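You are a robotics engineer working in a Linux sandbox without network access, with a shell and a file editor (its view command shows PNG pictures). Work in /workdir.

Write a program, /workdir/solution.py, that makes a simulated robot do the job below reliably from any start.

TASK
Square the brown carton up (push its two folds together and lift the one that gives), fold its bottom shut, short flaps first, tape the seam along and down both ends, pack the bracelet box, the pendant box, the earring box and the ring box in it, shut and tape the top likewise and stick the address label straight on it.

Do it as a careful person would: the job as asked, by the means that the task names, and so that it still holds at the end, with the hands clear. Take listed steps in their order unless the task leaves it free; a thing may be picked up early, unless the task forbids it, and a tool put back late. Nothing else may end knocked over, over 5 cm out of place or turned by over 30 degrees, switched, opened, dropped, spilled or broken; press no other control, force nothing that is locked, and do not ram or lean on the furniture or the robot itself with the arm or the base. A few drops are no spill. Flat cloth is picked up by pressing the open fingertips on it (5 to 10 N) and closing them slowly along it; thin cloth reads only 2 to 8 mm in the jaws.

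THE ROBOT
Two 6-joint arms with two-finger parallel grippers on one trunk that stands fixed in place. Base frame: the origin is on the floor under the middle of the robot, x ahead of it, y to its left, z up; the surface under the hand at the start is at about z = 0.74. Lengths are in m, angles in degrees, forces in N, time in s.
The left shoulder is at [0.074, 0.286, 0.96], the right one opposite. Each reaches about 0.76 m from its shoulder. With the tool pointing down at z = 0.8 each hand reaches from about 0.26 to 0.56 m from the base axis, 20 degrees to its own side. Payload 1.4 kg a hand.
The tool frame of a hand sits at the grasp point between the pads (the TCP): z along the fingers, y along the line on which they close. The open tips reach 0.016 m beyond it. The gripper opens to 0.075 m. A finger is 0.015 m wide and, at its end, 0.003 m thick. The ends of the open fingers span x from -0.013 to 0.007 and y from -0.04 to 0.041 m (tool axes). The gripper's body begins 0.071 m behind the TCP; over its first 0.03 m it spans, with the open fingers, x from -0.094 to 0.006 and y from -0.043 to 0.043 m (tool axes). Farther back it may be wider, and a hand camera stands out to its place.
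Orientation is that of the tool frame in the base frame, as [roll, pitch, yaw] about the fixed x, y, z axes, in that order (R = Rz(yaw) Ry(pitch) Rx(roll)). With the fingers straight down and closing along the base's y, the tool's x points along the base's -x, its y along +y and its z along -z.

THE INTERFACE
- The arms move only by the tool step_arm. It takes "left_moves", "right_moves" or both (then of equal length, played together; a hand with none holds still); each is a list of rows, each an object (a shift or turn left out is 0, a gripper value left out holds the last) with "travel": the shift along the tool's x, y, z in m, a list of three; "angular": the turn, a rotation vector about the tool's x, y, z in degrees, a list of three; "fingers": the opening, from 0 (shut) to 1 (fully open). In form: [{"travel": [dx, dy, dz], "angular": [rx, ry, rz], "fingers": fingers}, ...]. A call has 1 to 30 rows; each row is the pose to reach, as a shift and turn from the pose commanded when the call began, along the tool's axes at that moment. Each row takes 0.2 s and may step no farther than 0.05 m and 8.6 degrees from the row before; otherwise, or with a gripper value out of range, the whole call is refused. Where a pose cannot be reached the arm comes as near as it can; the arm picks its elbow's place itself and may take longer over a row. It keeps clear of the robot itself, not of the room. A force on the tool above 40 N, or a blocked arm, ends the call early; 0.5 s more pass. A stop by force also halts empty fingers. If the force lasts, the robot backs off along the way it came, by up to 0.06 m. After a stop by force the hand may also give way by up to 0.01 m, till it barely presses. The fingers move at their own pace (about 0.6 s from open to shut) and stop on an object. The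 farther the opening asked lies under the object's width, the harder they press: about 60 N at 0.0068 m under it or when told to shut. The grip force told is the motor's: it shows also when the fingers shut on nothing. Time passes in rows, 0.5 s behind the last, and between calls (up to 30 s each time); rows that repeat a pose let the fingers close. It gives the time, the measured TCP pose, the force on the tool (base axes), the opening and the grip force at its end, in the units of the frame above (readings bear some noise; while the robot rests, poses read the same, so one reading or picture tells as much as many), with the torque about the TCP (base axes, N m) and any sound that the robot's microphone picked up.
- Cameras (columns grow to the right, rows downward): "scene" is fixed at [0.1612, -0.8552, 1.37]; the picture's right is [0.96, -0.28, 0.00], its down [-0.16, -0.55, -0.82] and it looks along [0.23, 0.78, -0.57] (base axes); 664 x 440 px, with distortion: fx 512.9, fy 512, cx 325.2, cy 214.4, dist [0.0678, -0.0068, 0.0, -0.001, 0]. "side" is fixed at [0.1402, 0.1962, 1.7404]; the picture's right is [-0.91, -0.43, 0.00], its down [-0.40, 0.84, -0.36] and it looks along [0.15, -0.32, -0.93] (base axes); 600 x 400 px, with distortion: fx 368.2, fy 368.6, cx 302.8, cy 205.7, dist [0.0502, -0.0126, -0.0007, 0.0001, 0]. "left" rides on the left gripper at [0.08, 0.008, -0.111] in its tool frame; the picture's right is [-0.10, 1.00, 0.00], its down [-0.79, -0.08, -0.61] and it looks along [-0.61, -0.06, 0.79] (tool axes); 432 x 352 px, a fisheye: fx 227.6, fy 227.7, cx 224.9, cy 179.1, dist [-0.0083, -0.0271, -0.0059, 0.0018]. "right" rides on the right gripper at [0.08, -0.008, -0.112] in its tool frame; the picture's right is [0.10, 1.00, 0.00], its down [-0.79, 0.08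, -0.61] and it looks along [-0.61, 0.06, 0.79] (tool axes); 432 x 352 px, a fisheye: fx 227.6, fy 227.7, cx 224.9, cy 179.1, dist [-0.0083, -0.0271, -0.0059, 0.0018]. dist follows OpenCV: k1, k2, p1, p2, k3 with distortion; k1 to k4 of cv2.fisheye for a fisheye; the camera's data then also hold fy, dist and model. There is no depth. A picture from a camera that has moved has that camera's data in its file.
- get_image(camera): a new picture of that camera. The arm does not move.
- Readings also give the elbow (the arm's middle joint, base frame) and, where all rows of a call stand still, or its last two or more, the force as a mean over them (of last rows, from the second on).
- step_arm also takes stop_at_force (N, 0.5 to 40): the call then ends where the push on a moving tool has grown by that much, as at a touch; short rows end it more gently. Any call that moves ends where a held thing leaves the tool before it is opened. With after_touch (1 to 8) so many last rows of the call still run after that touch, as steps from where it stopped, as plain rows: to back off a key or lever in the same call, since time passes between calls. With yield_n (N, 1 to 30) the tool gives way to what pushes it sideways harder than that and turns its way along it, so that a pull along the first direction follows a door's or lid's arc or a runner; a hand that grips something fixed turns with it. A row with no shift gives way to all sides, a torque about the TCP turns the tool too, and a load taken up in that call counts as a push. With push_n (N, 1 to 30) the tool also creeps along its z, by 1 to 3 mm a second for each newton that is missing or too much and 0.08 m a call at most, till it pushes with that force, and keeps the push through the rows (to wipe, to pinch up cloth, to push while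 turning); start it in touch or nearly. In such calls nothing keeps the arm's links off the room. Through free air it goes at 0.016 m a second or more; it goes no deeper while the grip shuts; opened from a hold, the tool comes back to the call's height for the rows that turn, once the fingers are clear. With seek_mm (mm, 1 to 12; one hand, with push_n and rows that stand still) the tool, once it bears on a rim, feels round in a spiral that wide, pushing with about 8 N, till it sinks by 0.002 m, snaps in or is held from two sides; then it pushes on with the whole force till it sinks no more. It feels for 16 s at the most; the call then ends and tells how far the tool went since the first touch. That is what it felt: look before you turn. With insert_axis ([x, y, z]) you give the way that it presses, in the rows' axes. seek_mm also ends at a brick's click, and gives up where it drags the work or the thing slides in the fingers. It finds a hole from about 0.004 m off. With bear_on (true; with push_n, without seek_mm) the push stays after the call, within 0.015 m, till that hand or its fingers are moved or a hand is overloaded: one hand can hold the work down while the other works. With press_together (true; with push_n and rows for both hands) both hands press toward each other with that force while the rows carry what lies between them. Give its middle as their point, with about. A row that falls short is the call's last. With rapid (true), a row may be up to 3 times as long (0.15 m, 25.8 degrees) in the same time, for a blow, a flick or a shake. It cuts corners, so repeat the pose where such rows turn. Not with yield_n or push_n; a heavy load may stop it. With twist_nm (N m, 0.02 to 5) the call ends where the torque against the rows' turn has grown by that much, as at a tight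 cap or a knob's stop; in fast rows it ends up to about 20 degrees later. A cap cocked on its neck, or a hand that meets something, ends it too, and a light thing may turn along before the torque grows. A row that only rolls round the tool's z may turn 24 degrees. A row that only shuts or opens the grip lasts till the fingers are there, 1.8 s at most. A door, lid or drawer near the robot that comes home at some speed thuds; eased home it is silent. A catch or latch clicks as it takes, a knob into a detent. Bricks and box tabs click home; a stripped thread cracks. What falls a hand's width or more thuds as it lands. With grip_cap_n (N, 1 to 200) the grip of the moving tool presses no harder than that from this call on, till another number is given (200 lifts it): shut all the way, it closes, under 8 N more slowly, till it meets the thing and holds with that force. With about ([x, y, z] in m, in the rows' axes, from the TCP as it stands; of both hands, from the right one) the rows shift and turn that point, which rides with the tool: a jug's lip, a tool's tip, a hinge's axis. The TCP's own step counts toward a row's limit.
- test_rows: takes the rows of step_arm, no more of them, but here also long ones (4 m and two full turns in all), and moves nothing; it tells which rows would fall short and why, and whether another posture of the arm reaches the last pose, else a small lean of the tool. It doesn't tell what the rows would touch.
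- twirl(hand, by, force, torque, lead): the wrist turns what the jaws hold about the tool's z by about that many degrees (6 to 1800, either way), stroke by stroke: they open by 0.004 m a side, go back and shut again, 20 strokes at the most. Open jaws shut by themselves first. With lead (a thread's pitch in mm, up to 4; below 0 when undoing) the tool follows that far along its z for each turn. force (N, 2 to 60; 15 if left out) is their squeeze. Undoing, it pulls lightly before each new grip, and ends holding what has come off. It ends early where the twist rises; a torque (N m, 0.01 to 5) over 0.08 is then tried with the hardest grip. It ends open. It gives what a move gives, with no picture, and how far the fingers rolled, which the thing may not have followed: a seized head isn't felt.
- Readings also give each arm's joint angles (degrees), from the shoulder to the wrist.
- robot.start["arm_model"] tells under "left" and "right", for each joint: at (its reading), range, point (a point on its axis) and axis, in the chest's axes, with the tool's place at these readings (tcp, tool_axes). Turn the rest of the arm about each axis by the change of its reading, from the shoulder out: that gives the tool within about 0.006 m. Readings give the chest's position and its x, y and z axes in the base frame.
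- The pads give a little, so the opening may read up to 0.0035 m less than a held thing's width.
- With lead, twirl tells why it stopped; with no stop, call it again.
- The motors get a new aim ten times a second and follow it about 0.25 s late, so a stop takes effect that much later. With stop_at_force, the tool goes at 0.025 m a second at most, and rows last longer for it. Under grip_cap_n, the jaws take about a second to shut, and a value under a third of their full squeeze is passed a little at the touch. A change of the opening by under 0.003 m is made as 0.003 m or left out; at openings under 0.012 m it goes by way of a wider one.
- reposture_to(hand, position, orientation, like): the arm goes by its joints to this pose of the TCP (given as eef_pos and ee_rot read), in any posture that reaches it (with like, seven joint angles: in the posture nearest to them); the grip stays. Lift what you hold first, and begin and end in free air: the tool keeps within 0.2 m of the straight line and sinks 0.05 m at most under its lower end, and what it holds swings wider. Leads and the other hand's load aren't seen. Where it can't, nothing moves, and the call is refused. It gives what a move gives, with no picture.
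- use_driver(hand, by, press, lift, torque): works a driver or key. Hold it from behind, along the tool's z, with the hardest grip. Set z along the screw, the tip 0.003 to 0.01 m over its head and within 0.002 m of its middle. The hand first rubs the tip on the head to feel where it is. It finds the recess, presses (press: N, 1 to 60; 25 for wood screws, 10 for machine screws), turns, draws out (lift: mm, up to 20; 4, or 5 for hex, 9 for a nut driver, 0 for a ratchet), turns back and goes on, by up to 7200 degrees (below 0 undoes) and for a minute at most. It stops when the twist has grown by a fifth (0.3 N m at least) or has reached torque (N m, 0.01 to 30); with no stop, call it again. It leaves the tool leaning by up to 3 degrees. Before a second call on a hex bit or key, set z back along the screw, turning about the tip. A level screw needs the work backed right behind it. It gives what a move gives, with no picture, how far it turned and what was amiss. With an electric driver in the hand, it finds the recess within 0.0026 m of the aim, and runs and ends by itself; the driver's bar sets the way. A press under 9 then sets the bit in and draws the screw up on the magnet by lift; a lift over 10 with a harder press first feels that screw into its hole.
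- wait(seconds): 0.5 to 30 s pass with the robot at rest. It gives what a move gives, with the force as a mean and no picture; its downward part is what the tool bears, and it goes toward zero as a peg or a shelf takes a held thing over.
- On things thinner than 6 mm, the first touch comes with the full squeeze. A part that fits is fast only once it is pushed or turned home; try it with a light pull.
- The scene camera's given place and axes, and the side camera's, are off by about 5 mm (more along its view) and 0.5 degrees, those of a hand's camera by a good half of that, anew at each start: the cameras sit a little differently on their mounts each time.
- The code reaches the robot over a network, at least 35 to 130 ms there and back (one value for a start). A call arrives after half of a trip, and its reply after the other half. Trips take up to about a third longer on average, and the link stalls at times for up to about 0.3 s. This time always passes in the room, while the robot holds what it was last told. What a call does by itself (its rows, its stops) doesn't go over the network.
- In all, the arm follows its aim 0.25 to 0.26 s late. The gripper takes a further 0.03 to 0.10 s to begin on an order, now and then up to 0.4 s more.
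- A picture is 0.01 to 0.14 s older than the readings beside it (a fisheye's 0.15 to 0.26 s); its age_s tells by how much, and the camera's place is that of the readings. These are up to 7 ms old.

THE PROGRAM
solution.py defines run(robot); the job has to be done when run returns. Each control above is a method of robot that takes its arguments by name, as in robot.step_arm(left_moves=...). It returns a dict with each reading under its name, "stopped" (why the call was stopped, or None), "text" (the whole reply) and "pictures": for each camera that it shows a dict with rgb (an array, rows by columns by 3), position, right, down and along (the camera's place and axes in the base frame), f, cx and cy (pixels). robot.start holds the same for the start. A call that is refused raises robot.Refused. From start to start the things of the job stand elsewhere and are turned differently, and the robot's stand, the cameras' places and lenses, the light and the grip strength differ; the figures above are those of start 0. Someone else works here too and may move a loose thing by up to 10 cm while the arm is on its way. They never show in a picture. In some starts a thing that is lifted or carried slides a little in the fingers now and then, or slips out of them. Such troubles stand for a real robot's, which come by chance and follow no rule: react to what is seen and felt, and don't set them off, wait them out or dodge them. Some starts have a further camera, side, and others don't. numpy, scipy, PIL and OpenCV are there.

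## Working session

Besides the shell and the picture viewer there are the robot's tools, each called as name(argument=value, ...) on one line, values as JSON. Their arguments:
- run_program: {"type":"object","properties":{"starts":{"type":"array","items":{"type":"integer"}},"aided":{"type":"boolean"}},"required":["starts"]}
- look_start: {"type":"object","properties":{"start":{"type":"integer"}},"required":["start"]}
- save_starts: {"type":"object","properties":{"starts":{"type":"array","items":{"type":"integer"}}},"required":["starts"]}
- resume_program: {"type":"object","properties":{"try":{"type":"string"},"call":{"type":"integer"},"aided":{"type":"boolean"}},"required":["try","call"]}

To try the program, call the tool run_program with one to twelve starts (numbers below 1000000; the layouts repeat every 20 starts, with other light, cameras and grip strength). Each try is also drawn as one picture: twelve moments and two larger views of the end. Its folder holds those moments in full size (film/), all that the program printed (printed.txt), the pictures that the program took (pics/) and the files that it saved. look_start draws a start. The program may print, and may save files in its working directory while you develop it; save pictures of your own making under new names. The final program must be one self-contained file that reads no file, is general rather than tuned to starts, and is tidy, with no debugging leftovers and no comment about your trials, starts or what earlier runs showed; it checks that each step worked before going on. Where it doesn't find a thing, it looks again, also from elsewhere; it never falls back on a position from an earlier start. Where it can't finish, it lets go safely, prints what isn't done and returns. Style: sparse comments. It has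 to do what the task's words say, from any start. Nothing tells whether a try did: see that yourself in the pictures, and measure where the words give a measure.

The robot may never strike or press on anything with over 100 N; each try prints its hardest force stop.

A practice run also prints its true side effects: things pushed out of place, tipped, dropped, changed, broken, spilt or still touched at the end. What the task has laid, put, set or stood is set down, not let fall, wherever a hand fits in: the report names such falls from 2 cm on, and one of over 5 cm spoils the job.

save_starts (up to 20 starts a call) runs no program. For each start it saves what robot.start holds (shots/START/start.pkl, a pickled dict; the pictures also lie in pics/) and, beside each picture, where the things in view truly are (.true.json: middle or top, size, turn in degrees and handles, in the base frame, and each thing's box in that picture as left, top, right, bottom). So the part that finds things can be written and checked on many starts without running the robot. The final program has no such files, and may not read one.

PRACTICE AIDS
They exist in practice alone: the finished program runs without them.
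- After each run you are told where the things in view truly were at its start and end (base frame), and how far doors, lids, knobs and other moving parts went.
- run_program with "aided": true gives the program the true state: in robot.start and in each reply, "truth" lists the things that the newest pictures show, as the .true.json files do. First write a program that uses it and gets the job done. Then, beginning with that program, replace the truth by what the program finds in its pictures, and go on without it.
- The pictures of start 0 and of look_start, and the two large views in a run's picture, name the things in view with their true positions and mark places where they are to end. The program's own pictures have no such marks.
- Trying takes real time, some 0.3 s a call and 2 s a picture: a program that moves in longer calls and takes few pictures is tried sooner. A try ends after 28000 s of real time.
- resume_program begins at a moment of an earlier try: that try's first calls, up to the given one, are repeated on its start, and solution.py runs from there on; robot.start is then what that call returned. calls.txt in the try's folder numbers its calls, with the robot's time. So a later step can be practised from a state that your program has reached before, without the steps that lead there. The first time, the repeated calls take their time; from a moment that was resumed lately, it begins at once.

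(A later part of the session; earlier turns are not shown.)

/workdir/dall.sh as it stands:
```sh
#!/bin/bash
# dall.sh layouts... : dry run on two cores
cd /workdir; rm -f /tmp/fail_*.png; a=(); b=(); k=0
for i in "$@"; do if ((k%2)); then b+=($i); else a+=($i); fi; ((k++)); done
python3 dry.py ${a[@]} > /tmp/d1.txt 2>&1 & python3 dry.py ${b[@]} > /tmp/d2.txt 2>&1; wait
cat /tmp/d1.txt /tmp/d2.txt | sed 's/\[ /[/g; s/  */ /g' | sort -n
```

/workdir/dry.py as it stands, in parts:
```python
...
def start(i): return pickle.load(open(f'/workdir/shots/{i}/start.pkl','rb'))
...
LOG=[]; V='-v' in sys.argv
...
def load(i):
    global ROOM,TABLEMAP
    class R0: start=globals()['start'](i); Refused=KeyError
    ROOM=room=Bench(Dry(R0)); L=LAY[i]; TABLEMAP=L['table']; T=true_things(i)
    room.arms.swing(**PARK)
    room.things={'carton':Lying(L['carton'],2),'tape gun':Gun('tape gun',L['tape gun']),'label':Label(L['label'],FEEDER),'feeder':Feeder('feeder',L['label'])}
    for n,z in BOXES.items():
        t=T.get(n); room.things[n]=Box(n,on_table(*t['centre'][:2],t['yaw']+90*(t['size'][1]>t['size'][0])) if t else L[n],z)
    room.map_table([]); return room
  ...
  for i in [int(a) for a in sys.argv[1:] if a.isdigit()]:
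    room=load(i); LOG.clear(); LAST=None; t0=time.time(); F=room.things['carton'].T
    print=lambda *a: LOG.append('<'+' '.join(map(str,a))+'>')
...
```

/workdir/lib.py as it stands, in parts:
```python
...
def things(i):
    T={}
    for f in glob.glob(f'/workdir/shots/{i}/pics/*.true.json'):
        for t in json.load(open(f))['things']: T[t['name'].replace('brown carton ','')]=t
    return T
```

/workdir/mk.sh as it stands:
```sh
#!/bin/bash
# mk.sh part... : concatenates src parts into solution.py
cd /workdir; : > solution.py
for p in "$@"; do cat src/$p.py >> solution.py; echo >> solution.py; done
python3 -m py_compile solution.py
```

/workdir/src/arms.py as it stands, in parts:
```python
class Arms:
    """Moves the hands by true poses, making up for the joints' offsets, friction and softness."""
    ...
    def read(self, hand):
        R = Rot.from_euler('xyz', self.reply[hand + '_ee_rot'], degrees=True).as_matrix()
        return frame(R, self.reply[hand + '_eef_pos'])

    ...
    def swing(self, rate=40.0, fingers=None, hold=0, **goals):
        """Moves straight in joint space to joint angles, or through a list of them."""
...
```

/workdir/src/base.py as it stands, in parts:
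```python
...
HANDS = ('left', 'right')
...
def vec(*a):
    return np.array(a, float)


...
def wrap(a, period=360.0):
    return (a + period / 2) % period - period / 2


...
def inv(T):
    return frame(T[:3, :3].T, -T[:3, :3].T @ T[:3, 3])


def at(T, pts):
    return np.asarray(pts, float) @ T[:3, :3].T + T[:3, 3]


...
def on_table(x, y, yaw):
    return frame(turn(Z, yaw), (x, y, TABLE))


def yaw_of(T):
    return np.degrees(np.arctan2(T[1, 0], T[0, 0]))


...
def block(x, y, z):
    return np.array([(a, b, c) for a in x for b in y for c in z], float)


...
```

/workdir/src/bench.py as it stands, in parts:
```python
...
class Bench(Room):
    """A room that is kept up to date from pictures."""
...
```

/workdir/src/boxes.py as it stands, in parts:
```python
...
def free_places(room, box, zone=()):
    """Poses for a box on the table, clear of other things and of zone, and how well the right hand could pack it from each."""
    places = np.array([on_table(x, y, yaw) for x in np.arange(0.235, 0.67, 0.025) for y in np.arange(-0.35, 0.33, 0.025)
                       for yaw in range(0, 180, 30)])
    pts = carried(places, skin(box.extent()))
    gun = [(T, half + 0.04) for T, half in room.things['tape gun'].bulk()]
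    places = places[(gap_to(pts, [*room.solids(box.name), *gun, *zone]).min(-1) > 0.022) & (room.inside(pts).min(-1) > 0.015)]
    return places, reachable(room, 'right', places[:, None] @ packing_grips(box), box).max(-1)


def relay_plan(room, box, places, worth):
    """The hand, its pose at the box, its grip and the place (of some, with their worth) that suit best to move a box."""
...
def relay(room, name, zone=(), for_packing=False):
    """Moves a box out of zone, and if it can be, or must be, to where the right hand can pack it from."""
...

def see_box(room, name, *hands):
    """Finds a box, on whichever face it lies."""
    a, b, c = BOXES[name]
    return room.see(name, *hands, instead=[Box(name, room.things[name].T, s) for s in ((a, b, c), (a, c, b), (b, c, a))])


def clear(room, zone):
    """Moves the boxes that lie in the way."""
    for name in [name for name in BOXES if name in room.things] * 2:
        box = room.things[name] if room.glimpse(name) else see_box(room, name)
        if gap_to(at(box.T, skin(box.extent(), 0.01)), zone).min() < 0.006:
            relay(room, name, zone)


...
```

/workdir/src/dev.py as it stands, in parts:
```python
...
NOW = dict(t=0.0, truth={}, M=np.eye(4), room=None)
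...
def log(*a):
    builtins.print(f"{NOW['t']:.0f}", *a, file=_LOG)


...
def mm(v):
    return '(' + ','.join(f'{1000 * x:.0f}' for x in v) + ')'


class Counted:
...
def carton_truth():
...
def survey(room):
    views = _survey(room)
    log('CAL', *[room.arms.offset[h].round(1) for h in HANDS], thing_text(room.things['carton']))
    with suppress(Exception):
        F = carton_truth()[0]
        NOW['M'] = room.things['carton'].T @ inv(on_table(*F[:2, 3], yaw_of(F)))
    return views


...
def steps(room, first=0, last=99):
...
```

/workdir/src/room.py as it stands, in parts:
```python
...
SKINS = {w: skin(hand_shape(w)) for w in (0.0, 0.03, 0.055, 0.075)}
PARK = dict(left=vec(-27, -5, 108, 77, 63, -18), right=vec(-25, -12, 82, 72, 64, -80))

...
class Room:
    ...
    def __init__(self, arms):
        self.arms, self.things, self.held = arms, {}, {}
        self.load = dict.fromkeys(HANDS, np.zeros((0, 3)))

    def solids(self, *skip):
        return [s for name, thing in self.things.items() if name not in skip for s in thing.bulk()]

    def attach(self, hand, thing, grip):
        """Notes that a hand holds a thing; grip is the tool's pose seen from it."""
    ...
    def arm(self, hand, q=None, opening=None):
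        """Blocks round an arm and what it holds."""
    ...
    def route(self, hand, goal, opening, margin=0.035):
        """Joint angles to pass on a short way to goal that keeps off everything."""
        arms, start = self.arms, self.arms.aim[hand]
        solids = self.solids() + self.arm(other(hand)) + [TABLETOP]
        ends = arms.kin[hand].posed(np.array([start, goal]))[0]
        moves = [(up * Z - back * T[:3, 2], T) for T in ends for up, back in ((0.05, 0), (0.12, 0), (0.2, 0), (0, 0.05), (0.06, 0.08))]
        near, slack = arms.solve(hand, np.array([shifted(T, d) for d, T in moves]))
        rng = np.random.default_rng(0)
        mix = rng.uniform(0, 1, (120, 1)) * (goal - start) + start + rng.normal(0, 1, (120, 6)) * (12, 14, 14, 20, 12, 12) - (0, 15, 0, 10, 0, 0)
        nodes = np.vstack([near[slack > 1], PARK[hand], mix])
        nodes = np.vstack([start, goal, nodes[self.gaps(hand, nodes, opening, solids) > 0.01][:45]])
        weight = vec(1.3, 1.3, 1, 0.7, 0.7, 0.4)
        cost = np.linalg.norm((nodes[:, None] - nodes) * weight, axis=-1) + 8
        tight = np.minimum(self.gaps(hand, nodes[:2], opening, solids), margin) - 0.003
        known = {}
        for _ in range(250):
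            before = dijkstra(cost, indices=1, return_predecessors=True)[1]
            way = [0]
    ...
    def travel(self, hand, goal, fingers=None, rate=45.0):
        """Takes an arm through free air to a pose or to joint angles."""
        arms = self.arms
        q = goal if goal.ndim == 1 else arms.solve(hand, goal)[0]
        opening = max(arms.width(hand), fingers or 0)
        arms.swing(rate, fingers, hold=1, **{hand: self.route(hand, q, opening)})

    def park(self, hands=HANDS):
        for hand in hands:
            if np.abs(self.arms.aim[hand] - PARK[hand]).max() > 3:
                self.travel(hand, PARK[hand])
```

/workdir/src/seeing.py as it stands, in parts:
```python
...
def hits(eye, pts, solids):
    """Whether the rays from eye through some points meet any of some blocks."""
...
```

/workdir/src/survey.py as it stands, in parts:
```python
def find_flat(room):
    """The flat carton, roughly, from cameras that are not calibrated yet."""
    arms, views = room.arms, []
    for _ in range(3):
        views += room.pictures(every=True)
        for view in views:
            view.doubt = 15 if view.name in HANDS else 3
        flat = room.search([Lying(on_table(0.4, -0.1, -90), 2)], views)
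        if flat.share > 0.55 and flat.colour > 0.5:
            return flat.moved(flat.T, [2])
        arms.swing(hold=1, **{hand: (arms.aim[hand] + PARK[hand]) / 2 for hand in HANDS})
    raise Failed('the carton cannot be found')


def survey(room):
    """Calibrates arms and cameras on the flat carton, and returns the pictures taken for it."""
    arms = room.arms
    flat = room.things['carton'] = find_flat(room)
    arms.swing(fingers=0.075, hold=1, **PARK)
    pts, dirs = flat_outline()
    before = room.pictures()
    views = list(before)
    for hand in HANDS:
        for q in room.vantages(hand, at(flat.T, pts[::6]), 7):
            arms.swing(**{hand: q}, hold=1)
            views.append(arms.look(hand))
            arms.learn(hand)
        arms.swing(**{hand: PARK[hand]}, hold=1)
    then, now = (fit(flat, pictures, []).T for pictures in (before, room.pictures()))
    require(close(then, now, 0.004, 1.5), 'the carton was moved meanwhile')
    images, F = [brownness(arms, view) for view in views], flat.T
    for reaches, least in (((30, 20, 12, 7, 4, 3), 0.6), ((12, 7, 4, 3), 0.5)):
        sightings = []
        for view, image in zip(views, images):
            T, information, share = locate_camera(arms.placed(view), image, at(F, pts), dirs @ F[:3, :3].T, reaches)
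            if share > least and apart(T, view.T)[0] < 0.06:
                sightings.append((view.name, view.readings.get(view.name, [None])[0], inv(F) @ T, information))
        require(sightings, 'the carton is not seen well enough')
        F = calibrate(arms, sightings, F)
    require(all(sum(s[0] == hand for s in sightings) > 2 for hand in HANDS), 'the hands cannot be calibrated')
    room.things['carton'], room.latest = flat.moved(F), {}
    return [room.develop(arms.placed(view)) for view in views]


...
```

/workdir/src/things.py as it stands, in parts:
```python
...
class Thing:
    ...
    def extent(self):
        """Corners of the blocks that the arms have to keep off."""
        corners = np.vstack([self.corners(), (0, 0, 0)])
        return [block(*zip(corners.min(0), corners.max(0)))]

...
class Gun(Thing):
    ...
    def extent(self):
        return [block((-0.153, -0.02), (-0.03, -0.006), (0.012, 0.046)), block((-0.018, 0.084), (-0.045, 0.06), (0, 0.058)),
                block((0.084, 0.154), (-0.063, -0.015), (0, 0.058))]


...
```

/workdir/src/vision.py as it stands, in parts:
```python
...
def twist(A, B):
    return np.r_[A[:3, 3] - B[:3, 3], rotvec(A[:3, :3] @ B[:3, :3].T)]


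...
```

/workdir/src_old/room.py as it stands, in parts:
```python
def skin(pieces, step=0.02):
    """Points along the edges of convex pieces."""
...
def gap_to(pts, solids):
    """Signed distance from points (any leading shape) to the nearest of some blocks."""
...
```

```bash
cd /workdir; python3 - <<'E'
import re
def sub(f,a,b,n=1):
    s=open(f).read(); assert a in s,(f,a); open(f,'w').write(s.replace(a,b) if n==0 else s.replace(a,b,n))
sub('src/room.py',"PARK = dict(left=vec(-27, -5, 108, 77, 63, -18), right=vec(-25, -12, 82, 72, 64, -80))",
"""PARKS = dict(left=[vec(-27, -5, 108, 77, 63, -18), vec(-78, -28, 110, 76, 48, -90)],
             right=[vec(-25, -12, 82, 72, 64, -80), vec(-80, -30, 118, 66, 46, -92)])""")
sub('src/room.py',"""        self.load = dict.fromkeys(HANDS, np.zeros((0, 3)))

""","""        self.load = dict.fromkeys(HANDS, np.zeros((0, 3)))
        work = block(np.linspace(0.3, 0.53, 5), np.linspace(-0.35, 0.2, 8), (0.75, 0.9))
        hidden = lambda hand, q: sum(hits(T[:3, 3], work, self.arm(hand, q)).mean() for T in arms.fixed.values())
        self.parking = {h: far if hidden(h, far) < hidden(h, near) - 0.12 else near for h, (near, far) in PARKS.items()}

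""")
sub('src/room.py',"near[slack > 1], PARK[hand], mix","near[slack > 1], PARKS[hand][0], mix")
sub('src/room.py',"""            if np.abs(self.arms.aim[hand] - PARK[hand]).max() > 3:
                self.travel(hand, PARK[hand])""","""            if np.abs(self.arms.aim[hand] - self.parking[hand]).max() > 3:
                self.travel(hand, self.parking[hand], rate=55)""")
sub('src/survey.py',"(arms.aim[hand] + PARK[hand]) / 2","(arms.aim[hand] + room.parking[hand]) / 2")
sub('src/survey.py',"**PARK)","**room.parking)")
sub('src/survey.py',"{hand: PARK[hand]}","{hand: room.parking[hand]}")
sub('dry.py',"room.arms.swing(**PARK)","room.arms.swing(**room.parking); LOG.append(str([int(q[0]) for q in room.parking.values()]))")
sub('dry.py',"room=load(i); LOG.clear();","LOG.clear(); room=load(i);")
sub('src/boxes.py',"""        if gap_to(at(box.T, skin(box.extent(), 0.01)), zone).min() < 0.006:
            relay(room, name, zone)
""","""        gap = gap_to(at(box.T, skin(box.extent(), 0.01)), zone).min()
        if gap < 0.006 and (gap < -0.012 or movable(room, box, zone)):
            relay(room, name, zone)
""")
sub('src/boxes.py','''def see_box(room''','''def movable(room, box, zone):
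    with suppress(Failed):
        return relay_plan(room, box, *(lambda places, ease: (places, 0 * ease))(*free_places(room, box, zone)))


def see_box(room''')
sub('src/boxes.py',"np.arange(-0.35, 0.33, 0.025)","np.arange(-0.35, 0.28, 0.025)")
sub('src/dev.py',"""    with suppress(Exception):
        F = carton_truth()[0]
        NOW['M'] = room.things['carton'].T @ inv(on_table(*F[:2, 3], yaw_of(F)))
    return views""","""    keep, NOW['truth'] = NOW['truth'], {t['name'].replace('brown carton ', ''): t for t in room.arms.robot.start.get('truth', [])}
    with suppress(Exception):
        F = carton_truth()[0]
        D = twist(room.things['carton'].T, on_table(*F[:2, 3], yaw_of(F)))
        log('CAL bias', mm(D[:3]), f'{wrap(D[5], 180):.1f}')
        if np.abs(D[:3]).max() < 0.03:
            NOW['M'] = room.things['carton'].T @ inv(on_table(*F[:2, 3], yaw_of(F) + 180 * round(D[5] / 180)))
        pickle.dump((NOW['sightings'], F, room.things['carton'].T, room.arms.robot.start['arm_model'], room.arms.given), open('sightings.pkl', 'wb'))
    NOW['truth'] = keep
    return views


def calibrate(arms, sightings, flat, _calibrate=calibrate):
    NOW['sightings'] = sightings
    return _calibrate(arms, sightings, flat)""")
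E
grep -n "PARK\b" src/*.py; cat > src/x.py <<'E'
RESCUE = False


def run(robot):
    faulthandler.dump_traceback_later(3600, exit=True)
    steps(Bench(Arms(Counted(robot, robot.start))))
E
./dall.sh 1 3 4 7 8 13 | cut -c1-330
```

```text
1 [0.48 -0.1 ] sim 38s cpu 14s [-27, -25] tap>49,-53,25 [move the earring box -2] [move the earring box -5] <square: there is no room to move the earring box> FAILED square the carton up
3 [0.35 -0.16] sim 1007s cpu 12s [-27, -80] tap>48,-51,47 bra>26,10,-30 ear>39,10,120 car>46,-13,-95 !fold_pair:r-5 bra>26,-23,-90 pen>29,15,150 ear>38,10,-30 rin>24,5,-180 !stick:r-16 tap>42,-51,2
4 [0.36 -0.13] sim 1004s cpu 8s [-78, -25] tap>40,-51,17 [square the carton 0] bra>31,5,0 [move the earring box 3] ear>43,7,150 car>46,-16,-105 !fold_pair:r-4 pen>31,10,-60 rin>34,20,-150 !stick:r-20 tap>44,-49,-8
7 [0.34 -0.14] sim 980s cpu 10s [-27, -80] tap>41,-52,18 bra>43,18,-150 [move the earring box 2] [move the earring box 0] ear>24,5,-60 car>46,-13,-100 !fold_pair:r-5 bra>26,-25,-90 pen>24,18,150 !stick:r-12 tap>41,-46,3
8 [0.42 -0.17] sim 978s cpu 9s [-27, -80] tap>47,-52,25 pen>28,5,90 car>45,-15,-90 !fold_pair:r-5 bra>56,-25,-90 ear>34,18,120 rin>38,10,60 !stick:r-16 tap>45,-52,5
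13 [0.32 -0.07] sim 985s cpu 13s [-78, -25] [move the tape gun 4] tap>36,-52,9 [square the carton 4] bra>31,15,0 pen>59,25,-60 car>45,-7,-80 !fold_pair:r-5 pen>31,8,-60 ear>29,10,120 rin>24,18,-30 [take the label -5] <put_label: there is no room to take the label> FAILED stick the label on
```

```bash
cd /workdir; ./mk.sh $(cat PARTS) dev x
```

```text
(no output)
```

run_program(starts=[0,2,3,4,6,9,13,17], aided=true)

```text
start 0: the program ran to its end; ended at 934 s after 613 calls; force stops 0; side effects: none; picture: runs/074_start0/film.png
truly, at the start (base frame, m): brown carton middle [0.32, -0.175, 0.742], turned -82.0 degrees; bracelet box middle [0.547, -0.076, 0.753], turned 70.0 degrees; brown carton inside top [0.278, -0.181, 0.813], turned -82.0 degrees; pendant box middle [0.292, 0.188, 0.755], turned 79.0 degrees; earring box middle [0.271, -0.025, 0.754], turned -85.0 degrees; ring box middle [0.353, 0.105, 0.759], turned -112.0 degrees; address label middle [0.505, 0.125, 0.815], turned -80.0 degrees; brown carton left wall middle [0.316, -0.145, 0.748], turned to 2.0 degrees (shut 90.0, open 0.0); brown carton back wall middle [0.338, -0.314, 0.751], turned to 178.0 degrees (shut 90.0, open 0.0); brown carton front top flap middle [0.403, -0.164, 0.742], turned to 0.0 degrees (shut 90.0, open 0.0); brown carton left top flap middle [0.395, -0.134, 0.748], turned to 0.0 degrees (shut 90.0, open 0.0); brown carton front bottom flap middle [0.237, -0.186, 0.742], turned to 0.0 degrees (shut 90.0, open 0.0); brown carton left bottom flap middle [0.236, -0.156, 0.748], turned to 0.0 degrees (shut 90.0, open 0.0); brown carton back top flap middle [0.421, -0.302, 0.751], turned to 0.0 degrees (shut 90.0, open 0.0); brown carton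 back bottom flap middle [0.255, -0.325, 0.751], turned to 0.0 degrees (shut 90.0, open 0.0); brown carton right wall middle [0.342, -0.344, 0.744], turned to 2.0 degrees (shut 90.0, open 0.0)
truly, at the end (base frame, m): brown carton middle [0.356, -0.237, 0.859], turned -42.0 degrees; bracelet box middle [0.409, 0.213, 0.753], turned 61.0 degrees; brown carton inside top [0.404, -0.184, 0.901], turned -42.0 degrees; pendant box middle [0.292, 0.188, 0.755], turned 79.0 degrees; earring box middle [0.259, 0.015, 0.754], turned -32.0 degrees; ring box middle [0.353, 0.105, 0.759], turned -112.0 degrees; address label middle [0.505, 0.125, 0.815], turned -80.0 degrees; care box middle [0.375, 0.455, 0.755], turned -90.0 degrees; brown carton front bottom flap middle [0.371, -0.221, 0.935], turned to 38.2 degrees (shut 90.0, open 0.0); brown carton right bottom flap middle [0.457, -0.229, 0.904], turned to 88.1 degrees (shut 90.0, open 0.0); brown carton back bottom flap middle [0.444, -0.148, 0.938], turned to 30.7 degrees (shut 90.0, open 0.0); brown carton right wall middle [0.482, -0.254, 0.859], turned to 87.3 degrees (shut 90.0, open 0.0); brown carton left bottom flap middle [0.355, -0.143, 0.904], turned to 88.3 degrees (shut 90.0, open 0.0); label feeder middle [0.538, 0.131, 0.777], turned -80.0 degrees; red tape gun middle [0.4, -0.458, 0.769], turned -118.0 degrees; brown carton left wall middle [0.33, -0.118, 0.859], turned to 87.3 degrees (shut 90.0, open 0.0)
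truly, parts that move: brown carton left wall turns from 90 (shut) to 0 (open) degrees: 2 at the start, 2 to 133.5 on the way, 87.3 at the end; brown carton back wall turns from 90 (shut) to 0 (open) degrees: 178 at the start, 46.5 to 178 on the way, 92.7 at the end; brown carton front top flap turns from 90 (shut) to 0 (open) degrees: 0 at the start, -0.1 to 1.4 on the way, 0.9 at the end; brown carton left top flap turns from 90 (shut) to 0 (open) degrees: 0 at the start, 0 to 0 on the way, 0 at the end; brown carton front bottom flap turns from 90 (shut) to 0 (open) degrees: 0 at the start, -1.9 to 78.3 on the way, 38.2 at the end; brown carton left bottom flap turns from 90 (shut) to 0 (open) degrees: 0 at the start, 0 to 126.7 on the way, 88.3 at the end; brown carton back top flap turns from 90 (shut) to 0 (open) degrees: 0 at the start, 0 to 1.9 on the way, 1.1 at the end; brown carton back bottom flap turns from 90 (shut) to 0 (open) degrees: 0 at the start, -3.4 to 80.1 on the way, 30.7 at the end
[778] tape: the tape gun cannot be found
[852] tape: the tape gun cannot be found
[924] tape: the tape gun cannot be found
[933] STOPPED in tape the bottom - the tape gun cannot be found

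start 2: the program ran to its end; ended at 128 s after 104 calls; force stops 0; side effects: none; picture: runs/074_start2/film.png
truly, at the start (base frame, m): brown carton middle [0.318, -0.079, 0.742], turned -108.0 degrees; bracelet box middle [0.496, -0.176, 0.753], turned 27.0 degrees; brown carton inside top [0.278, -0.066, 0.813], turned -108.0 degrees; pendant box middle [0.208, 0.223, 0.755], turned -54.0 degrees; earring box middle [0.356, 0.223, 0.754], turned -62.0 degrees; ring box middle [0.274, 0.103, 0.759], turned -108.0 degrees; address label middle [0.485, 0.142, 0.815], turned -94.0 degrees; brown carton left wall middle [0.327, -0.05, 0.748], turned to 2.0 degrees (shut 90.0, open 0.0); brown carton back wall middle [0.275, -0.212, 0.751], turned to 178.0 degrees (shut 90.0, open 0.0); brown carton front top flap middle [0.397, -0.105, 0.742], turned to 0.0 degrees (shut 90.0, open 0.0); brown carton left top flap middle [0.403, -0.075, 0.748], turned to 0.0 degrees (shut 90.0, open 0.0); brown carton front bottom flap middle [0.238, -0.053, 0.742], turned to 0.0 degrees (shut 90.0, open 0.0); brown carton left bottom flap middle [0.251, -0.026, 0.748], turned to 0.0 degrees (shut 90.0, open 0.0); brown carton back top flap middle [0.354, -0.238, 0.751], turned to 0.0 degrees (shut 90.0, open 0.0); brown carton back bottom flap middle [0.195, -0.186, 0.751], turned to 0.0 degrees (shut 90.0, open 0.0); label feeder middle [0.518, 0.14, 0.777], turned -94.0 degrees
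truly, at the end (base frame, m): brown carton middle [0.318, -0.079, 0.742], turned -108.0 degrees; bracelet box middle [0.496, -0.176, 0.753], turned 27.0 degrees; brown carton inside top [0.278, -0.066, 0.813], turned -108.0 degrees; pendant box middle [0.208, 0.223, 0.755], turned -54.0 degrees; earring box middle [0.356, 0.223, 0.754], turned -62.0 degrees; ring box middle [0.274, 0.103, 0.759], turned -108.0 degrees; address label middle [0.485, 0.142, 0.815], turned -94.0 degrees; care box middle [0.325, 0.505, 0.755], turned -90.0 degrees; label feeder middle [0.518, 0.14, 0.777], turned -94.0 degrees; red tape gun middle [0.368, -0.506, 0.769], turned 13.0 degrees; brown carton right top flap middle [0.341, -0.265, 0.744], turned to -0.0 degrees (shut 90.0, open 0.0); brown carton back top flap middle [0.354, -0.238, 0.751], turned to 0.0 degrees (shut 90.0, open 0.0); brown carton left bottom flap middle [0.251, -0.026, 0.748], turned to 0.0 degrees (shut 90.0, open 0.0)
truly, parts that move: brown carton left wall turns from 90 (shut) to 0 (open) degrees: 2 at the start, 2 to 2 on the way, 2 at the end; brown carton back wall turns from 90 (shut) to 0 (open) degrees: 178 at the start, 178 to 178 on the way, 178 at the end; brown carton front top flap turns from 90 (shut) to 0 (open) degrees: 0 at the start, 0 to 0 on the way, 0 at the end; brown carton left top flap turns from 90 (shut) to 0 (open) degrees: 0 at the start, 0 to 0 on the way, 0 at the end; brown carton front bottom flap turns from 90 (shut) to 0 (open) degrees: 0 at the start, 0 to 0 on the way, 0 at the end; brown carton left bottom flap turns from 90 (shut) to 0 (open) degrees: 0 at the start, 0 to 0 on the way, 0 at the end; brown carton back top flap turns from 90 (shut) to 0 (open) degrees: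 0 at the start, 0 to 0 on the way, 0 at the end; brown carton back bottom flap turns from 90 (shut) to 0 (open) degrees: 0 at the start, 0 to 0 on the way, 0 at the end
[86] square: there is no room to move the bracelet box
[100] square: there is no room to move the bracelet box
[113] square: there is no room to move the bracelet box
[127] STOPPED in square the carton up - there is no room to move the bracelet box

start 3: the program ran to its end; ended at 1050 s after 739 calls; force stops 1, the hardest at 43 N; side effects: parcel ring on the floor; care box was pushed out of place; picture: runs/074_start3/film.png
truly, at the start (base frame, m): brown carton middle [0.355, -0.157, 0.742], turned -97.0 degrees; bracelet box middle [0.587, -0.077, 0.753], turned -92.0 degrees; brown carton inside top [0.313, -0.152, 0.813], turned -97.0 degrees; pendant box middle [0.275, 0.18, 0.755], turned 67.0 degrees; earring box middle [0.352, 0.04, 0.754], turned -28.0 degrees; ring box middle [0.262, 0.01, 0.759], turned -89.0 degrees; address label middle [0.529, 0.102, 0.815], turned -71.0 degrees; brown carton back wall middle [0.338, -0.296, 0.751], turned to 178.0 degrees (shut 90.0, open 0.0); brown carton back bottom flap middle [0.255, -0.285, 0.751], turned to 0.0 degrees (shut 90.0, open 0.0); brown carton right wall middle [0.334, -0.326, 0.744], turned to 2.0 degrees (shut 90.0, open 0.0); brown carton right bottom flap middle [0.255, -0.316, 0.744], turned to -0.0 degrees (shut 90.0, open 0.0); brown carton front bottom flap middle [0.272, -0.147, 0.742], turned to 0.0 degrees (shut 90.0, open 0.0); brown carton left wall middle [0.359, -0.127, 0.748], turned to 2.0 degrees (shut 90.0, open 0.0); brown carton back top flap middle [0.421, -0.306, 0.751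], turned to 0.0 degrees (shut 90.0, open 0.0); brown carton left bottom flap middle [0.279, -0.117, 0.748], turned to 0.0 degrees (shut 90.0, open 0.0); brown carton right top flap middle [0.413, -0.335, 0.744], turned to -0.0 degrees (shut 90.0, open 0.0)
truly, at the end (base frame, m): brown carton middle [0.303, 0.259, 0.859], turned -3.0 degrees; bracelet box middle [0.586, -0.337, 0.753], turned 119.0 degrees; brown carton inside top [0.307, 0.33, 0.901], turned -3.0 degrees; pendant box middle [0.359, 0.437, 0.755], turned 83.0 degrees; earring box middle [0.45, 0.265, 0.754], turned -60.0 degrees; address label middle [0.529, 0.102, 0.815], turned -71.0 degrees; brown carton front bottom flap middle [0.305, 0.294, 0.907], turned to 90.0 degrees (shut 90.0, open 0.0); brown carton back bottom flap middle [0.311, 0.366, 0.907], turned to 89.8 degrees (shut 90.0, open 0.0); brown carton left bottom flap middle [0.242, 0.334, 0.903], turned to 89.7 degrees (shut 90.0, open 0.0); brown carton right bottom flap middle [0.374, 0.327, 0.903], turned to 89.7 degrees (shut 90.0, open 0.0); brown carton left wall middle [0.206, 0.336, 0.859], turned to 89.0 degrees (shut 90.0, open 0.0); brown carton back wall middle [0.313, 0.402, 0.858], turned to 91.0 degrees (shut 90.0, open 0.0); brown carton right wall middle [0.409, 0.325, 0.859], turned to 89.0 degrees (shut 90.0, open 0.0); brown carton left top flap middle [0.206, 0.336, 0.779], turned to 0.0 degrees (shut 90.0, open 0.0); brown carton front top flap middle [0.302, 0.255, 0.775], turned to -5.7 degrees (shut 90.0, open 0.0); brown carton right top flap middle [0.409, 0.324, 0.779], turned to 0.3 degrees (shut 90.0, open 0.0)
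truly, parts that move: brown carton back wall turns from 90 (shut) to 0 (open) degrees: 178 at the start, 45.1 to 178 on the way, 91 at the end; brown carton back bottom flap turns from 90 (shut) to 0 (open) degrees: 0 at the start, -3.4 to 90.4 on the way, 89.8 at the end; brown carton right wall turns from 90 (shut) to 0 (open) degrees: 2 at the start, 2 to 134.9 on the way, 89 at the end; brown carton right bottom flap turns from 90 (shut) to 0 (open) degrees: -0 at the start, -2.2 to 142.2 on the way, 89.7 at the end; brown carton front bottom flap turns from 90 (shut) to 0 (open) degrees: 0 at the start, -1.7 to 90.3 on the way, 90 at the end; brown carton left wall turns from 90 (shut) to 0 (open) degrees: 2 at the start, 2 to 134.9 on the way, 89 at the end; brown carton back top flap turns from 90 (shut) to 0 (open) degrees: 0 at the start, 0 to 20.5 on the way, 8.9 at the end; brown carton left bottom flap turns from 90 (shut) to 0 (open) degrees: 0 at the start, 0 to 135.5 on the way, 89.7 at the end
[112] square: the bracelet box was missed
[663] tip_over: the carton did not go over
[696] tip_over: the carton did not go over
[784] pack: stopped in row 3 (right hand): the force on the tool passed its limit at 43 N (the readings are from after the stop); the commanded pose is now the measured one
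[851] pack: stopped in row 5 (right hand): the arm was blocked; the commanded pose is now the measured one
[923] pack: the carton does not stay where it was seen
[1024] pack: the carton does not stay where it was seen
[1049] STOPPED in pack the bracelet box - the carton does not stay where it was seen

start 4: the program ran to its end; ended at 1499 s after 963 calls; force stops 0; side effects: none; picture: runs/074_start4/film.png
truly, at the start (base frame, m): brown carton middle [0.361, -0.134, 0.742], turned -99.0 degrees; bracelet box middle [0.549, -0.197, 0.753], turned -97.0 degrees; brown carton inside top [0.319, -0.128, 0.813], turned -99.0 degrees; pendant box middle [0.496, 0.187, 0.755], turned -48.0 degrees; earring box middle [0.439, 0.031, 0.754], turned -3.0 degrees; ring box middle [0.339, 0.198, 0.759], turned 134.0 degrees; address label middle [0.534, 0.011, 0.815], turned -83.0 degrees; care box middle [0.425, 0.455, 0.755], turned -90.0 degrees; brown carton left bottom flap middle [0.287, -0.092, 0.748], turned to 0.0 degrees (shut 90.0, open 0.0); brown carton front bottom flap middle [0.278, -0.121, 0.742], turned to 0.0 degrees (shut 90.0, open 0.0); brown carton left wall middle [0.365, -0.105, 0.748], turned to 2.0 degrees (shut 90.0, open 0.0); brown carton back bottom flap middle [0.256, -0.259, 0.751], turned to 0.0 degrees (shut 90.0, open 0.0); brown carton back wall middle [0.339, -0.273, 0.751], turned to 178.0 degrees (shut 90.0, open 0.0); brown carton left top flap middle [0.444, -0.117, 0.748], turned to 0.0 degrees (shut 90.0, open 0.0); brown carton front top flap middle [0.444, -0.148, 0.742], turned to 0.0 degrees (shut 90.0, open 0.0); brown carton back top flap middle [0.421, -0.286, 0.751], turned to 0.0 degrees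 (shut 90.0, open 0.0)
truly, at the end (base frame, m): brown carton middle [0.452, -0.12, 0.79], turned -42.0 degrees; address label middle [0.428, -0.141, 0.84], turned -132.0 degrees; brown carton back top flap middle [0.379, -0.2, 0.838], turned to 89.8 degrees (shut 90.0, open 0.0); care box middle [0.425, 0.455, 0.755], turned -90.0 degrees; brown carton right top flap middle [0.454, -0.217, 0.834], turned to 90.0 degrees (shut 90.0, open 0.0); brown carton back wall middle [0.356, -0.226, 0.79], turned to 89.3 degrees (shut 90.0, open 0.0); red tape gun middle [0.439, -0.487, 0.769], turned -8.0 degrees; brown carton front top flap middle [0.429, -0.147, 0.838], turned to 90.3 degrees (shut 90.0, open 0.0); brown carton right wall middle [0.48, -0.241, 0.79], turned to 90.7 degrees (shut 90.0, open 0.0); brown carton left top flap middle [0.354, -0.13, 0.834], turned to 90.0 degrees (shut 90.0, open 0.0)
truly, parts that move: brown carton left bottom flap turns from 90 (shut) to 0 (open) degrees: 0 at the start, 0 to 131.6 on the way, 89.7 at the end; brown carton front bottom flap turns from 90 (shut) to 0 (open) degrees: 0 at the start, -2 to 90.3 on the way, 89.9 at the end; brown carton left wall turns from 90 (shut) to 0 (open) degrees: 2 at the start, 2 to 135 on the way, 90.7 at the end; brown carton back bottom flap turns from 90 (shut) to 0 (open) degrees: 0 at the start, -3.2 to 90.3 on the way, 90 at the end; brown carton back wall turns from 90 (shut) to 0 (open) degrees: 178 at the start, 45 to 178 on the way, 89.3 at the end; brown carton left top flap turns from 90 (shut) to 0 (open) degrees: 0 at the start, 0 to 128.9 on the way, 90 at the end; brown carton front top flap turns from 90 (shut) to 0 (open) degrees: 0 at the start, -2.3 to 90.4 on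 the way, 90.3 at the end; brown carton back top flap turns from 90 (shut) to 0 (open) degrees: 0 at the start, -3 to 90.3 on the way, 89.8 at the end
[1498] DONE 12

start 6: the program ran to its end; ended at 1120 s after 783 calls; force stops 0; side effects: none; picture: runs/074_start6/film.png
truly, at the start (base frame, m): bracelet box middle [0.647, -0.183, 0.753], turned 74.0 degrees; brown carton inside top [0.423, -0.02, 0.813], turned -90.0 degrees; pendant box middle [0.446, 0.216, 0.755], turned -179.0 degrees; earring box middle [0.628, 0.05, 0.754], turned -37.0 degrees; ring box middle [0.332, 0.187, 0.759], turned 105.0 degrees; address label middle [0.598, 0.185, 0.815], turned -90.0 degrees; brown carton back bottom flap middle [0.381, -0.16, 0.751], turned to 0.0 degrees (shut 90.0, open 0.0); brown carton front bottom flap middle [0.381, -0.02, 0.742], turned to 0.0 degrees (shut 90.0, open 0.0); brown carton left bottom flap middle [0.385, 0.01, 0.748], turned to 0.0 degrees (shut 90.0, open 0.0); brown carton right bottom flap middle [0.385, -0.19, 0.744], turned to -0.0 degrees (shut 90.0, open 0.0); brown carton back wall middle [0.465, -0.16, 0.751], turned to 178.0 degrees (shut 90.0, open 0.0); brown carton left wall middle [0.465, 0.01, 0.748], turned to 2.0 degrees (shut 90.0, open 0.0); brown carton right wall middle [0.465, -0.19, 0.744], turned to 2.0 degrees (shut 90.0, open 0.0); brown carton back top flap middle [0.549, -0.16, 0.751], turned to 0.0 degrees (shut 90.0, open 0.0); brown carton front top flap middle [0.549, -0.02, 0.742], turned to 0.0 degrees (shut 90.0, open 0.0); brown carton left top flap middle [0.545, 0.01, 0.748], turned to 0.0 degrees (shut 90.0, open 0.0)
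truly, at the end (base frame, m): brown carton middle [0.445, -0.156, 0.859], turned -47.0 degrees; bracelet box middle [0.642, -0.363, 0.753], turned -1.0 degrees; brown carton inside top [0.497, -0.107, 0.901], turned -47.0 degrees; pendant box middle [0.446, 0.216, 0.755], turned -179.0 degrees; earring box middle [0.653, 0.038, 0.754], turned -42.0 degrees; ring box middle [0.332, 0.187, 0.759], turned 105.0 degrees; address label middle [0.598, 0.185, 0.815], turned -90.0 degrees; care box middle [0.475, 0.555, 0.755], turned -90.0 degrees; brown carton left wall middle [0.428, -0.033, 0.859], turned to 89.6 degrees (shut 90.0, open 0.0); red tape gun middle [0.455, -0.533, 0.769], turned 26.0 degrees; brown carton left bottom flap middle [0.452, -0.059, 0.903], turned to 89.7 degrees (shut 90.0, open 0.0)
truly, parts that move: brown carton back bottom flap turns from 90 (shut) to 0 (open) degrees: 0 at the start, -1.9 to 90.4 on the way, 90 at the end; brown carton front bottom flap turns from 90 (shut) to 0 (open) degrees: 0 at the start, -1.6 to 90.3 on the way, 90 at the end; brown carton left bottom flap turns from 90 (shut) to 0 (open) degrees: 0 at the start, 0 to 125 on the way, 89.7 at the end; brown carton right bottom flap turns from 90 (shut) to 0 (open) degrees: -0 at the start, -4.7 to 143.9 on the way, 89.7 at the end; brown carton back wall turns from 90 (shut) to 0 (open) degrees: 178 at the start, 45 to 178 on the way, 90.4 at the end; brown carton left wall turns from 90 (shut) to 0 (open) degrees: 2 at the start, 2 to 135 on the way, 89.6 at the end; brown carton right wall turns from 90 (shut) to 0 (open) degrees: 2 at the start, 2 to 135 on the way, 89.6 at the end; brown carton back top flap turns from 90 (shut) to 0 (open) degrees: 0 at the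 start, 0 to 2.9 on the way, 1.3 at the end
[451] square: the earring box was missed
[812] tape: the carton does not stay where it was seen
[1046] tip_over: the carton did not go over
[1077] tip_over: the carton did not go over
[1108] tip_over: the carton did not go over
[1119] STOPPED in turn the carton over - the carton did not go over

start 9: the program ran to its end; ended at 149 s after 112 calls; force stops 0; side effects: none; picture: runs/074_start9/film.png
truly, at the start (base frame, m): bracelet box middle [0.537, -0.121, 0.753], turned -98.0 degrees; brown carton inside top [0.34, -0.037, 0.813], turned -99.0 degrees; pendant box middle [0.326, 0.285, 0.755], turned -139.0 degrees; earring box middle [0.567, -0.006, 0.754], turned -116.0 degrees; ring box middle [0.275, 0.166, 0.759], turned -162.0 degrees; address label middle [0.478, 0.196, 0.815], turned -88.0 degrees; brown carton back bottom flap middle [0.278, -0.169, 0.751], turned to 0.0 degrees (shut 90.0, open 0.0); brown carton front bottom flap middle [0.299, -0.031, 0.742], turned to 0.0 degrees (shut 90.0, open 0.0); brown carton left bottom flap middle [0.307, -0.002, 0.748], turned to 0.0 degrees (shut 90.0, open 0.0); brown carton right bottom flap middle [0.278, -0.2, 0.744], turned to -0.0 degrees (shut 90.0, open 0.0); brown carton back wall middle [0.361, -0.182, 0.751], turned to 178.0 degrees (shut 90.0, open 0.0); brown carton left wall middle [0.386, -0.014, 0.748], turned to 2.0 degrees (shut 90.0, open 0.0); brown carton right wall middle [0.357, -0.212, 0.744], turned to 2.0 degrees (shut 90.0, open 0.0); label feeder middle [0.511, 0.198, 0.777], turned -88.0 degrees; brown carton left top flap middle [0.465, -0.026, 0.748], turned to 0.0 degrees (shut 90.0, open 0.0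); brown carton back top flap middle [0.444, -0.194, 0.751], turned to 0.0 degrees (shut 90.0, open 0.0)
truly, at the end (base frame, m): brown carton middle [0.382, -0.043, 0.742], turned -99.0 degrees; bracelet box middle [0.537, -0.121, 0.753], turned -98.0 degrees; brown carton inside top [0.34, -0.037, 0.813], turned -99.0 degrees; pendant box middle [0.326, 0.285, 0.755], turned -139.0 degrees; earring box middle [0.567, -0.006, 0.754], turned -116.0 degrees; ring box middle [0.275, 0.166, 0.759], turned -162.0 degrees; address label middle [0.478, 0.196, 0.815], turned -88.0 degrees; care box middle [0.375, 0.555, 0.755], turned -90.0 degrees; red tape gun middle [0.386, -0.481, 0.769], turned 19.0 degrees; label feeder middle [0.511, 0.198, 0.777], turned -88.0 degrees; brown carton left bottom flap middle [0.307, -0.002, 0.748], turned to 0.0 degrees (shut 90.0, open 0.0); brown carton right bottom flap middle [0.278, -0.2, 0.744], turned to -0.0 degrees (shut 90.0, open 0.0)
truly, parts that move: brown carton back bottom flap turns from 90 (shut) to 0 (open) degrees: 0 at the start, 0 to 0 on the way, 0 at the end; brown carton front bottom flap turns from 90 (shut) to 0 (open) degrees: 0 at the start, 0 to 0 on the way, 0 at the end; brown carton left bottom flap turns from 90 (shut) to 0 (open) degrees: 0 at the start, 0 to 0 on the way, 0 at the end; brown carton right bottom flap turns from 90 (shut) to 0 (open) degrees: -0 at the start, -0 to -0 on the way, -0 at the end; brown carton back wall turns from 90 (shut) to 0 (open) degrees: 178 at the start, 178 to 178 on the way, 178 at the end; brown carton left wall turns from 90 (shut) to 0 (open) degrees: 2 at the start, 2 to 2 on the way, 2 at the end; brown carton right wall turns from 90 (shut) to 0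 (open) degrees: 2 at the start, 2 to 2 on the way, 2 at the end; brown carton left top flap turns from 90 (shut) to 0 (open) degrees: 0 at the start, 0 to 0 on the way, 0 at the end
[100] square: there is no room to move the bracelet box
[116] square: there is no room to move the bracelet box
[132] square: there is no room to move the bracelet box
[148] STOPPED in square the carton up - there is no room to move the bracelet box

start 13: the program ran to its end; ended at 1065 s after 757 calls; force stops 3, the hardest at 42 N; side effects: none; picture: runs/074_start13/film.png
truly, at the start (base frame, m): brown carton middle [0.315, -0.07, 0.742], turned -90.0 degrees; bracelet box middle [0.511, -0.198, 0.753], turned 160.0 degrees; brown carton inside top [0.273, -0.07, 0.813], turned -90.0 degrees; pendant box middle [0.492, -0.004, 0.755], turned -122.0 degrees; earring box middle [0.367, 0.262, 0.754], turned 177.0 degrees; ring box middle [0.205, 0.209, 0.759], turned 5.0 degrees; address label middle [0.448, 0.135, 0.815], turned -90.0 degrees; brown carton left bottom flap middle [0.235, -0.04, 0.748], turned to 0.0 degrees (shut 90.0, open 0.0); brown carton front bottom flap middle [0.231, -0.07, 0.742], turned to 0.0 degrees (shut 90.0, open 0.0); brown carton left wall middle [0.315, -0.04, 0.748], turned to 2.0 degrees (shut 90.0, open 0.0); brown carton back bottom flap middle [0.231, -0.21, 0.751], turned to 0.0 degrees (shut 90.0, open 0.0); brown carton back wall middle [0.315, -0.21, 0.751], turned to 178.0 degrees (shut 90.0, open 0.0); brown carton left top flap middle [0.395, -0.04, 0.748], turned to 0.0 degrees (shut 90.0, open 0.0); brown carton front top flap middle [0.399, -0.07, 0.742], turned to 0.0 degrees (shut 90.0, open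 0.0); label feeder middle [0.481, 0.135, 0.777], turned -90.0 degrees; brown carton back top flap middle [0.399, -0.21, 0.751], turned to 0.0 degrees (shut 90.0, open 0.0)
truly, at the end (base frame, m): brown carton middle [0.34, -0.269, 0.859], turned -73.0 degrees; bracelet box middle [0.274, 0.045, 0.753], turned -60.0 degrees; brown carton inside top [0.409, -0.248, 0.901], turned -73.0 degrees; pendant box middle [0.593, 0.243, 0.755], turned -89.0 degrees; earring box middle [0.367, 0.262, 0.754], turned 177.0 degrees; ring box middle [0.205, 0.209, 0.759], turned 5.0 degrees; address label middle [0.448, 0.135, 0.815], turned -90.0 degrees; brown carton right bottom flap middle [0.429, -0.313, 0.903], turned to 89.9 degrees (shut 90.0, open 0.0); brown carton front bottom flap middle [0.374, -0.258, 0.907], turned to 90.2 degrees (shut 90.0, open 0.0); brown carton back bottom flap middle [0.444, -0.241, 0.907], turned to 90.0 degrees (shut 90.0, open 0.0); brown carton right wall middle [0.439, -0.347, 0.859], turned to 88.2 degrees (shut 90.0, open 0.0); brown carton left bottom flap middle [0.389, -0.187, 0.903], turned to 89.9 degrees (shut 90.0, open 0.0); care box middle [0.325, 0.505, 0.755], turned -90.0 degrees; brown carton back wall middle [0.478, -0.231, 0.859], turned to 91.8 degrees (shut 90.0, open 0.0); brown carton left wall middle [0.38, -0.152, 0.859], turned to 88.2 degrees (shut 90.0, open 0.0); brown carton right top flap middle [0.439, -0.348, 0.779], turned to -0.9 degrees (shut 90.0, open 0.0)
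truly, parts that move: brown carton left bottom flap turns from 90 (shut) to 0 (open) degrees: 0 at the start, 0 to 135.5 on the way, 89.9 at the end; brown carton front bottom flap turns from 90 (shut) to 0 (open) degrees: 0 at the start, -1.7 to 90.3 on the way, 90.2 at the end; brown carton left wall turns from 90 (shut) to 0 (open) degrees: 2 at the start, 2 to 135 on the way, 88.2 at the end; brown carton back bottom flap turns from 90 (shut) to 0 (open) degrees: 0 at the start, -1.4 to 90.4 on the way, 90 at the end; brown carton back wall turns from 90 (shut) to 0 (open) degrees: 178 at the start, 45 to 178 on the way, 91.8 at the end; brown carton left top flap turns from 90 (shut) to 0 (open) degrees: 0 at the start, 0 to 1.4 on the way, 1.2 at the end; brown carton front top flap turns from 90 (shut) to 0 (open) degrees: 0 at the start, -18.5 to 1.2 on the way, -3.7 at the end; brown carton back top flap turns from 90 (shut) to 0 (open) degrees: 0 at the start, -1.5 to 19.9 on the way, 7.7 at the end
[660] tape: the tape has not stuck all the way
[885] pack: the carton does not stay where it was seen
[938] pack: stopped in row 3 (right hand): the force on the tool passed its limit at 41 N (the readings are from after the stop); the commanded pose is now the measured one
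[987] pack: stopped in row 3 (right hand): the force on the tool passed its limit at 41 N (the readings are from after the stop); the commanded pose is now the measured one
[1038] pack: stopped in row 7 (right hand): the force on the tool passed its limit at 42 N (the readings are from after the stop); the commanded pose is now the measured one
[1064] STOPPED in pack the bracelet box - stopped in row 7 (right hand): the force on the tool passed its limit at 42 N (the readings are from after the stop); the commanded pose is now the measured one

start 17: the program ran to its end; ended at 665 s after 454 calls; force stops 0; side effects: none; picture: runs/074_start17/film.png
truly, at the start (base frame, m): brown carton middle [0.468, -0.131, 0.742], turned -91.0 degrees; bracelet box middle [0.666, -0.05, 0.753], turned 44.0 degrees; brown carton inside top [0.426, -0.131, 0.813], turned -91.0 degrees; pendant box middle [0.543, 0.116, 0.755], turned 130.0 degrees; earring box middle [0.398, 0.126, 0.754], turned -22.0 degrees; ring box middle [0.356, 0.236, 0.759], turned -83.0 degrees; address label middle [0.639, 0.101, 0.815], turned -88.0 degrees; brown carton front bottom flap middle [0.384, -0.13, 0.742], turned to 0.0 degrees (shut 90.0, open 0.0); brown carton left bottom flap middle [0.389, -0.1, 0.748], turned to 0.0 degrees (shut 90.0, open 0.0); brown carton back bottom flap middle [0.382, -0.27, 0.751], turned to 0.0 degrees (shut 90.0, open 0.0); care box middle [0.475, 0.455, 0.755], turned -90.0 degrees; brown carton left wall middle [0.469, -0.101, 0.748], turned to 2.0 degrees (shut 90.0, open 0.0); brown carton right bottom flap middle [0.386, -0.3, 0.744], turned to -0.0 degrees (shut 90.0, open 0.0); brown carton back wall middle [0.466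, -0.271, 0.751], turned to 178.0 degrees (shut 90.0, open 0.0); brown carton right wall middle [0.466, -0.302, 0.744], turned to 2.0 degrees (shut 90.0, open 0.0); brown carton left top flap middle [0.549, -0.103, 0.748], turned to 0.0 degrees (shut 90.0, open 0.0)
truly, at the end (base frame, m): brown carton middle [0.475, -0.121, 0.79], turned -66.0 degrees; bracelet box middle [0.613, -0.052, 0.753], turned 41.0 degrees; brown carton inside top [0.41, -0.15, 0.748], turned -66.0 degrees; pendant box middle [0.543, 0.116, 0.755], turned 130.0 degrees; earring box middle [0.398, 0.126, 0.754], turned -22.0 degrees; ring box middle [0.356, 0.236, 0.759], turned -83.0 degrees; address label middle [0.639, 0.101, 0.815], turned -88.0 degrees; care box middle [0.475, 0.455, 0.755], turned -90.0 degrees; brown carton right top flap middle [0.453, -0.246, 0.87], turned to -0.0 degrees (shut 90.0, open 0.0); brown carton back top flap middle [0.346, -0.186, 0.874], turned to -1.4 degrees (shut 90.0, open 0.0); brown carton right wall middle [0.453, -0.246, 0.79], turned to 87.3 degrees (shut 90.0, open 0.0); brown carton left top flap middle [0.369, -0.06, 0.87], turned to -0.0 degrees (shut 90.0, open 0.0); red tape gun middle [0.446, -0.529, 0.769], turned 25.0 degrees; brown carton front top flap middle [0.475, -0.121, 0.874], turned to 1.3 degrees (shut 90.0, open 0.0); brown carton back wall middle [0.347, -0.186, 0.79], turned to 92.7 degrees (shut 90.0, open 0.0)
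truly, parts that move: brown carton front bottom flap turns from 90 (shut) to 0 (open) degrees: 0 at the start, -1.2 to 90.3 on the way, 90.1 at the end; brown carton left bottom flap turns from 90 (shut) to 0 (open) degrees: 0 at the start, 0 to 136.3 on the way, 89.9 at the end; brown carton back bottom flap turns from 90 (shut) to 0 (open) degrees: 0 at the start, -3 to 90.4 on the way, 90.2 at the end; brown carton left wall turns from 90 (shut) to 0 (open) degrees: 2 at the start, 2 to 135 on the way, 87.3 at the end; brown carton right bottom flap turns from 90 (shut) to 0 (open) degrees: -0 at the start, -2.8 to 150.2 on the way, 89.9 at the end; brown carton back wall turns from 90 (shut) to 0 (open) degrees: 178 at the start, 45 to 178 on the way, 92.7 at the end; brown carton right wall turns from 90 (shut) to 0 (open) degrees: 2 at the start, 2 to 135 on the way, 87.3 at the end; brown carton left top flap turns from 90 (shut) to 0 (open) degrees: 0 at the start, 0 to 0 on the way, -0 at the end
[610] pack: the right arm cannot reach that far
[633] pack: there is no room to move the bracelet box
[647] pack: there is no room to move the bracelet box
[656] pack: there is no room to move the bracelet box
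[664] STOPPED in pack the bracelet box - there is no room to move the bracelet box
```

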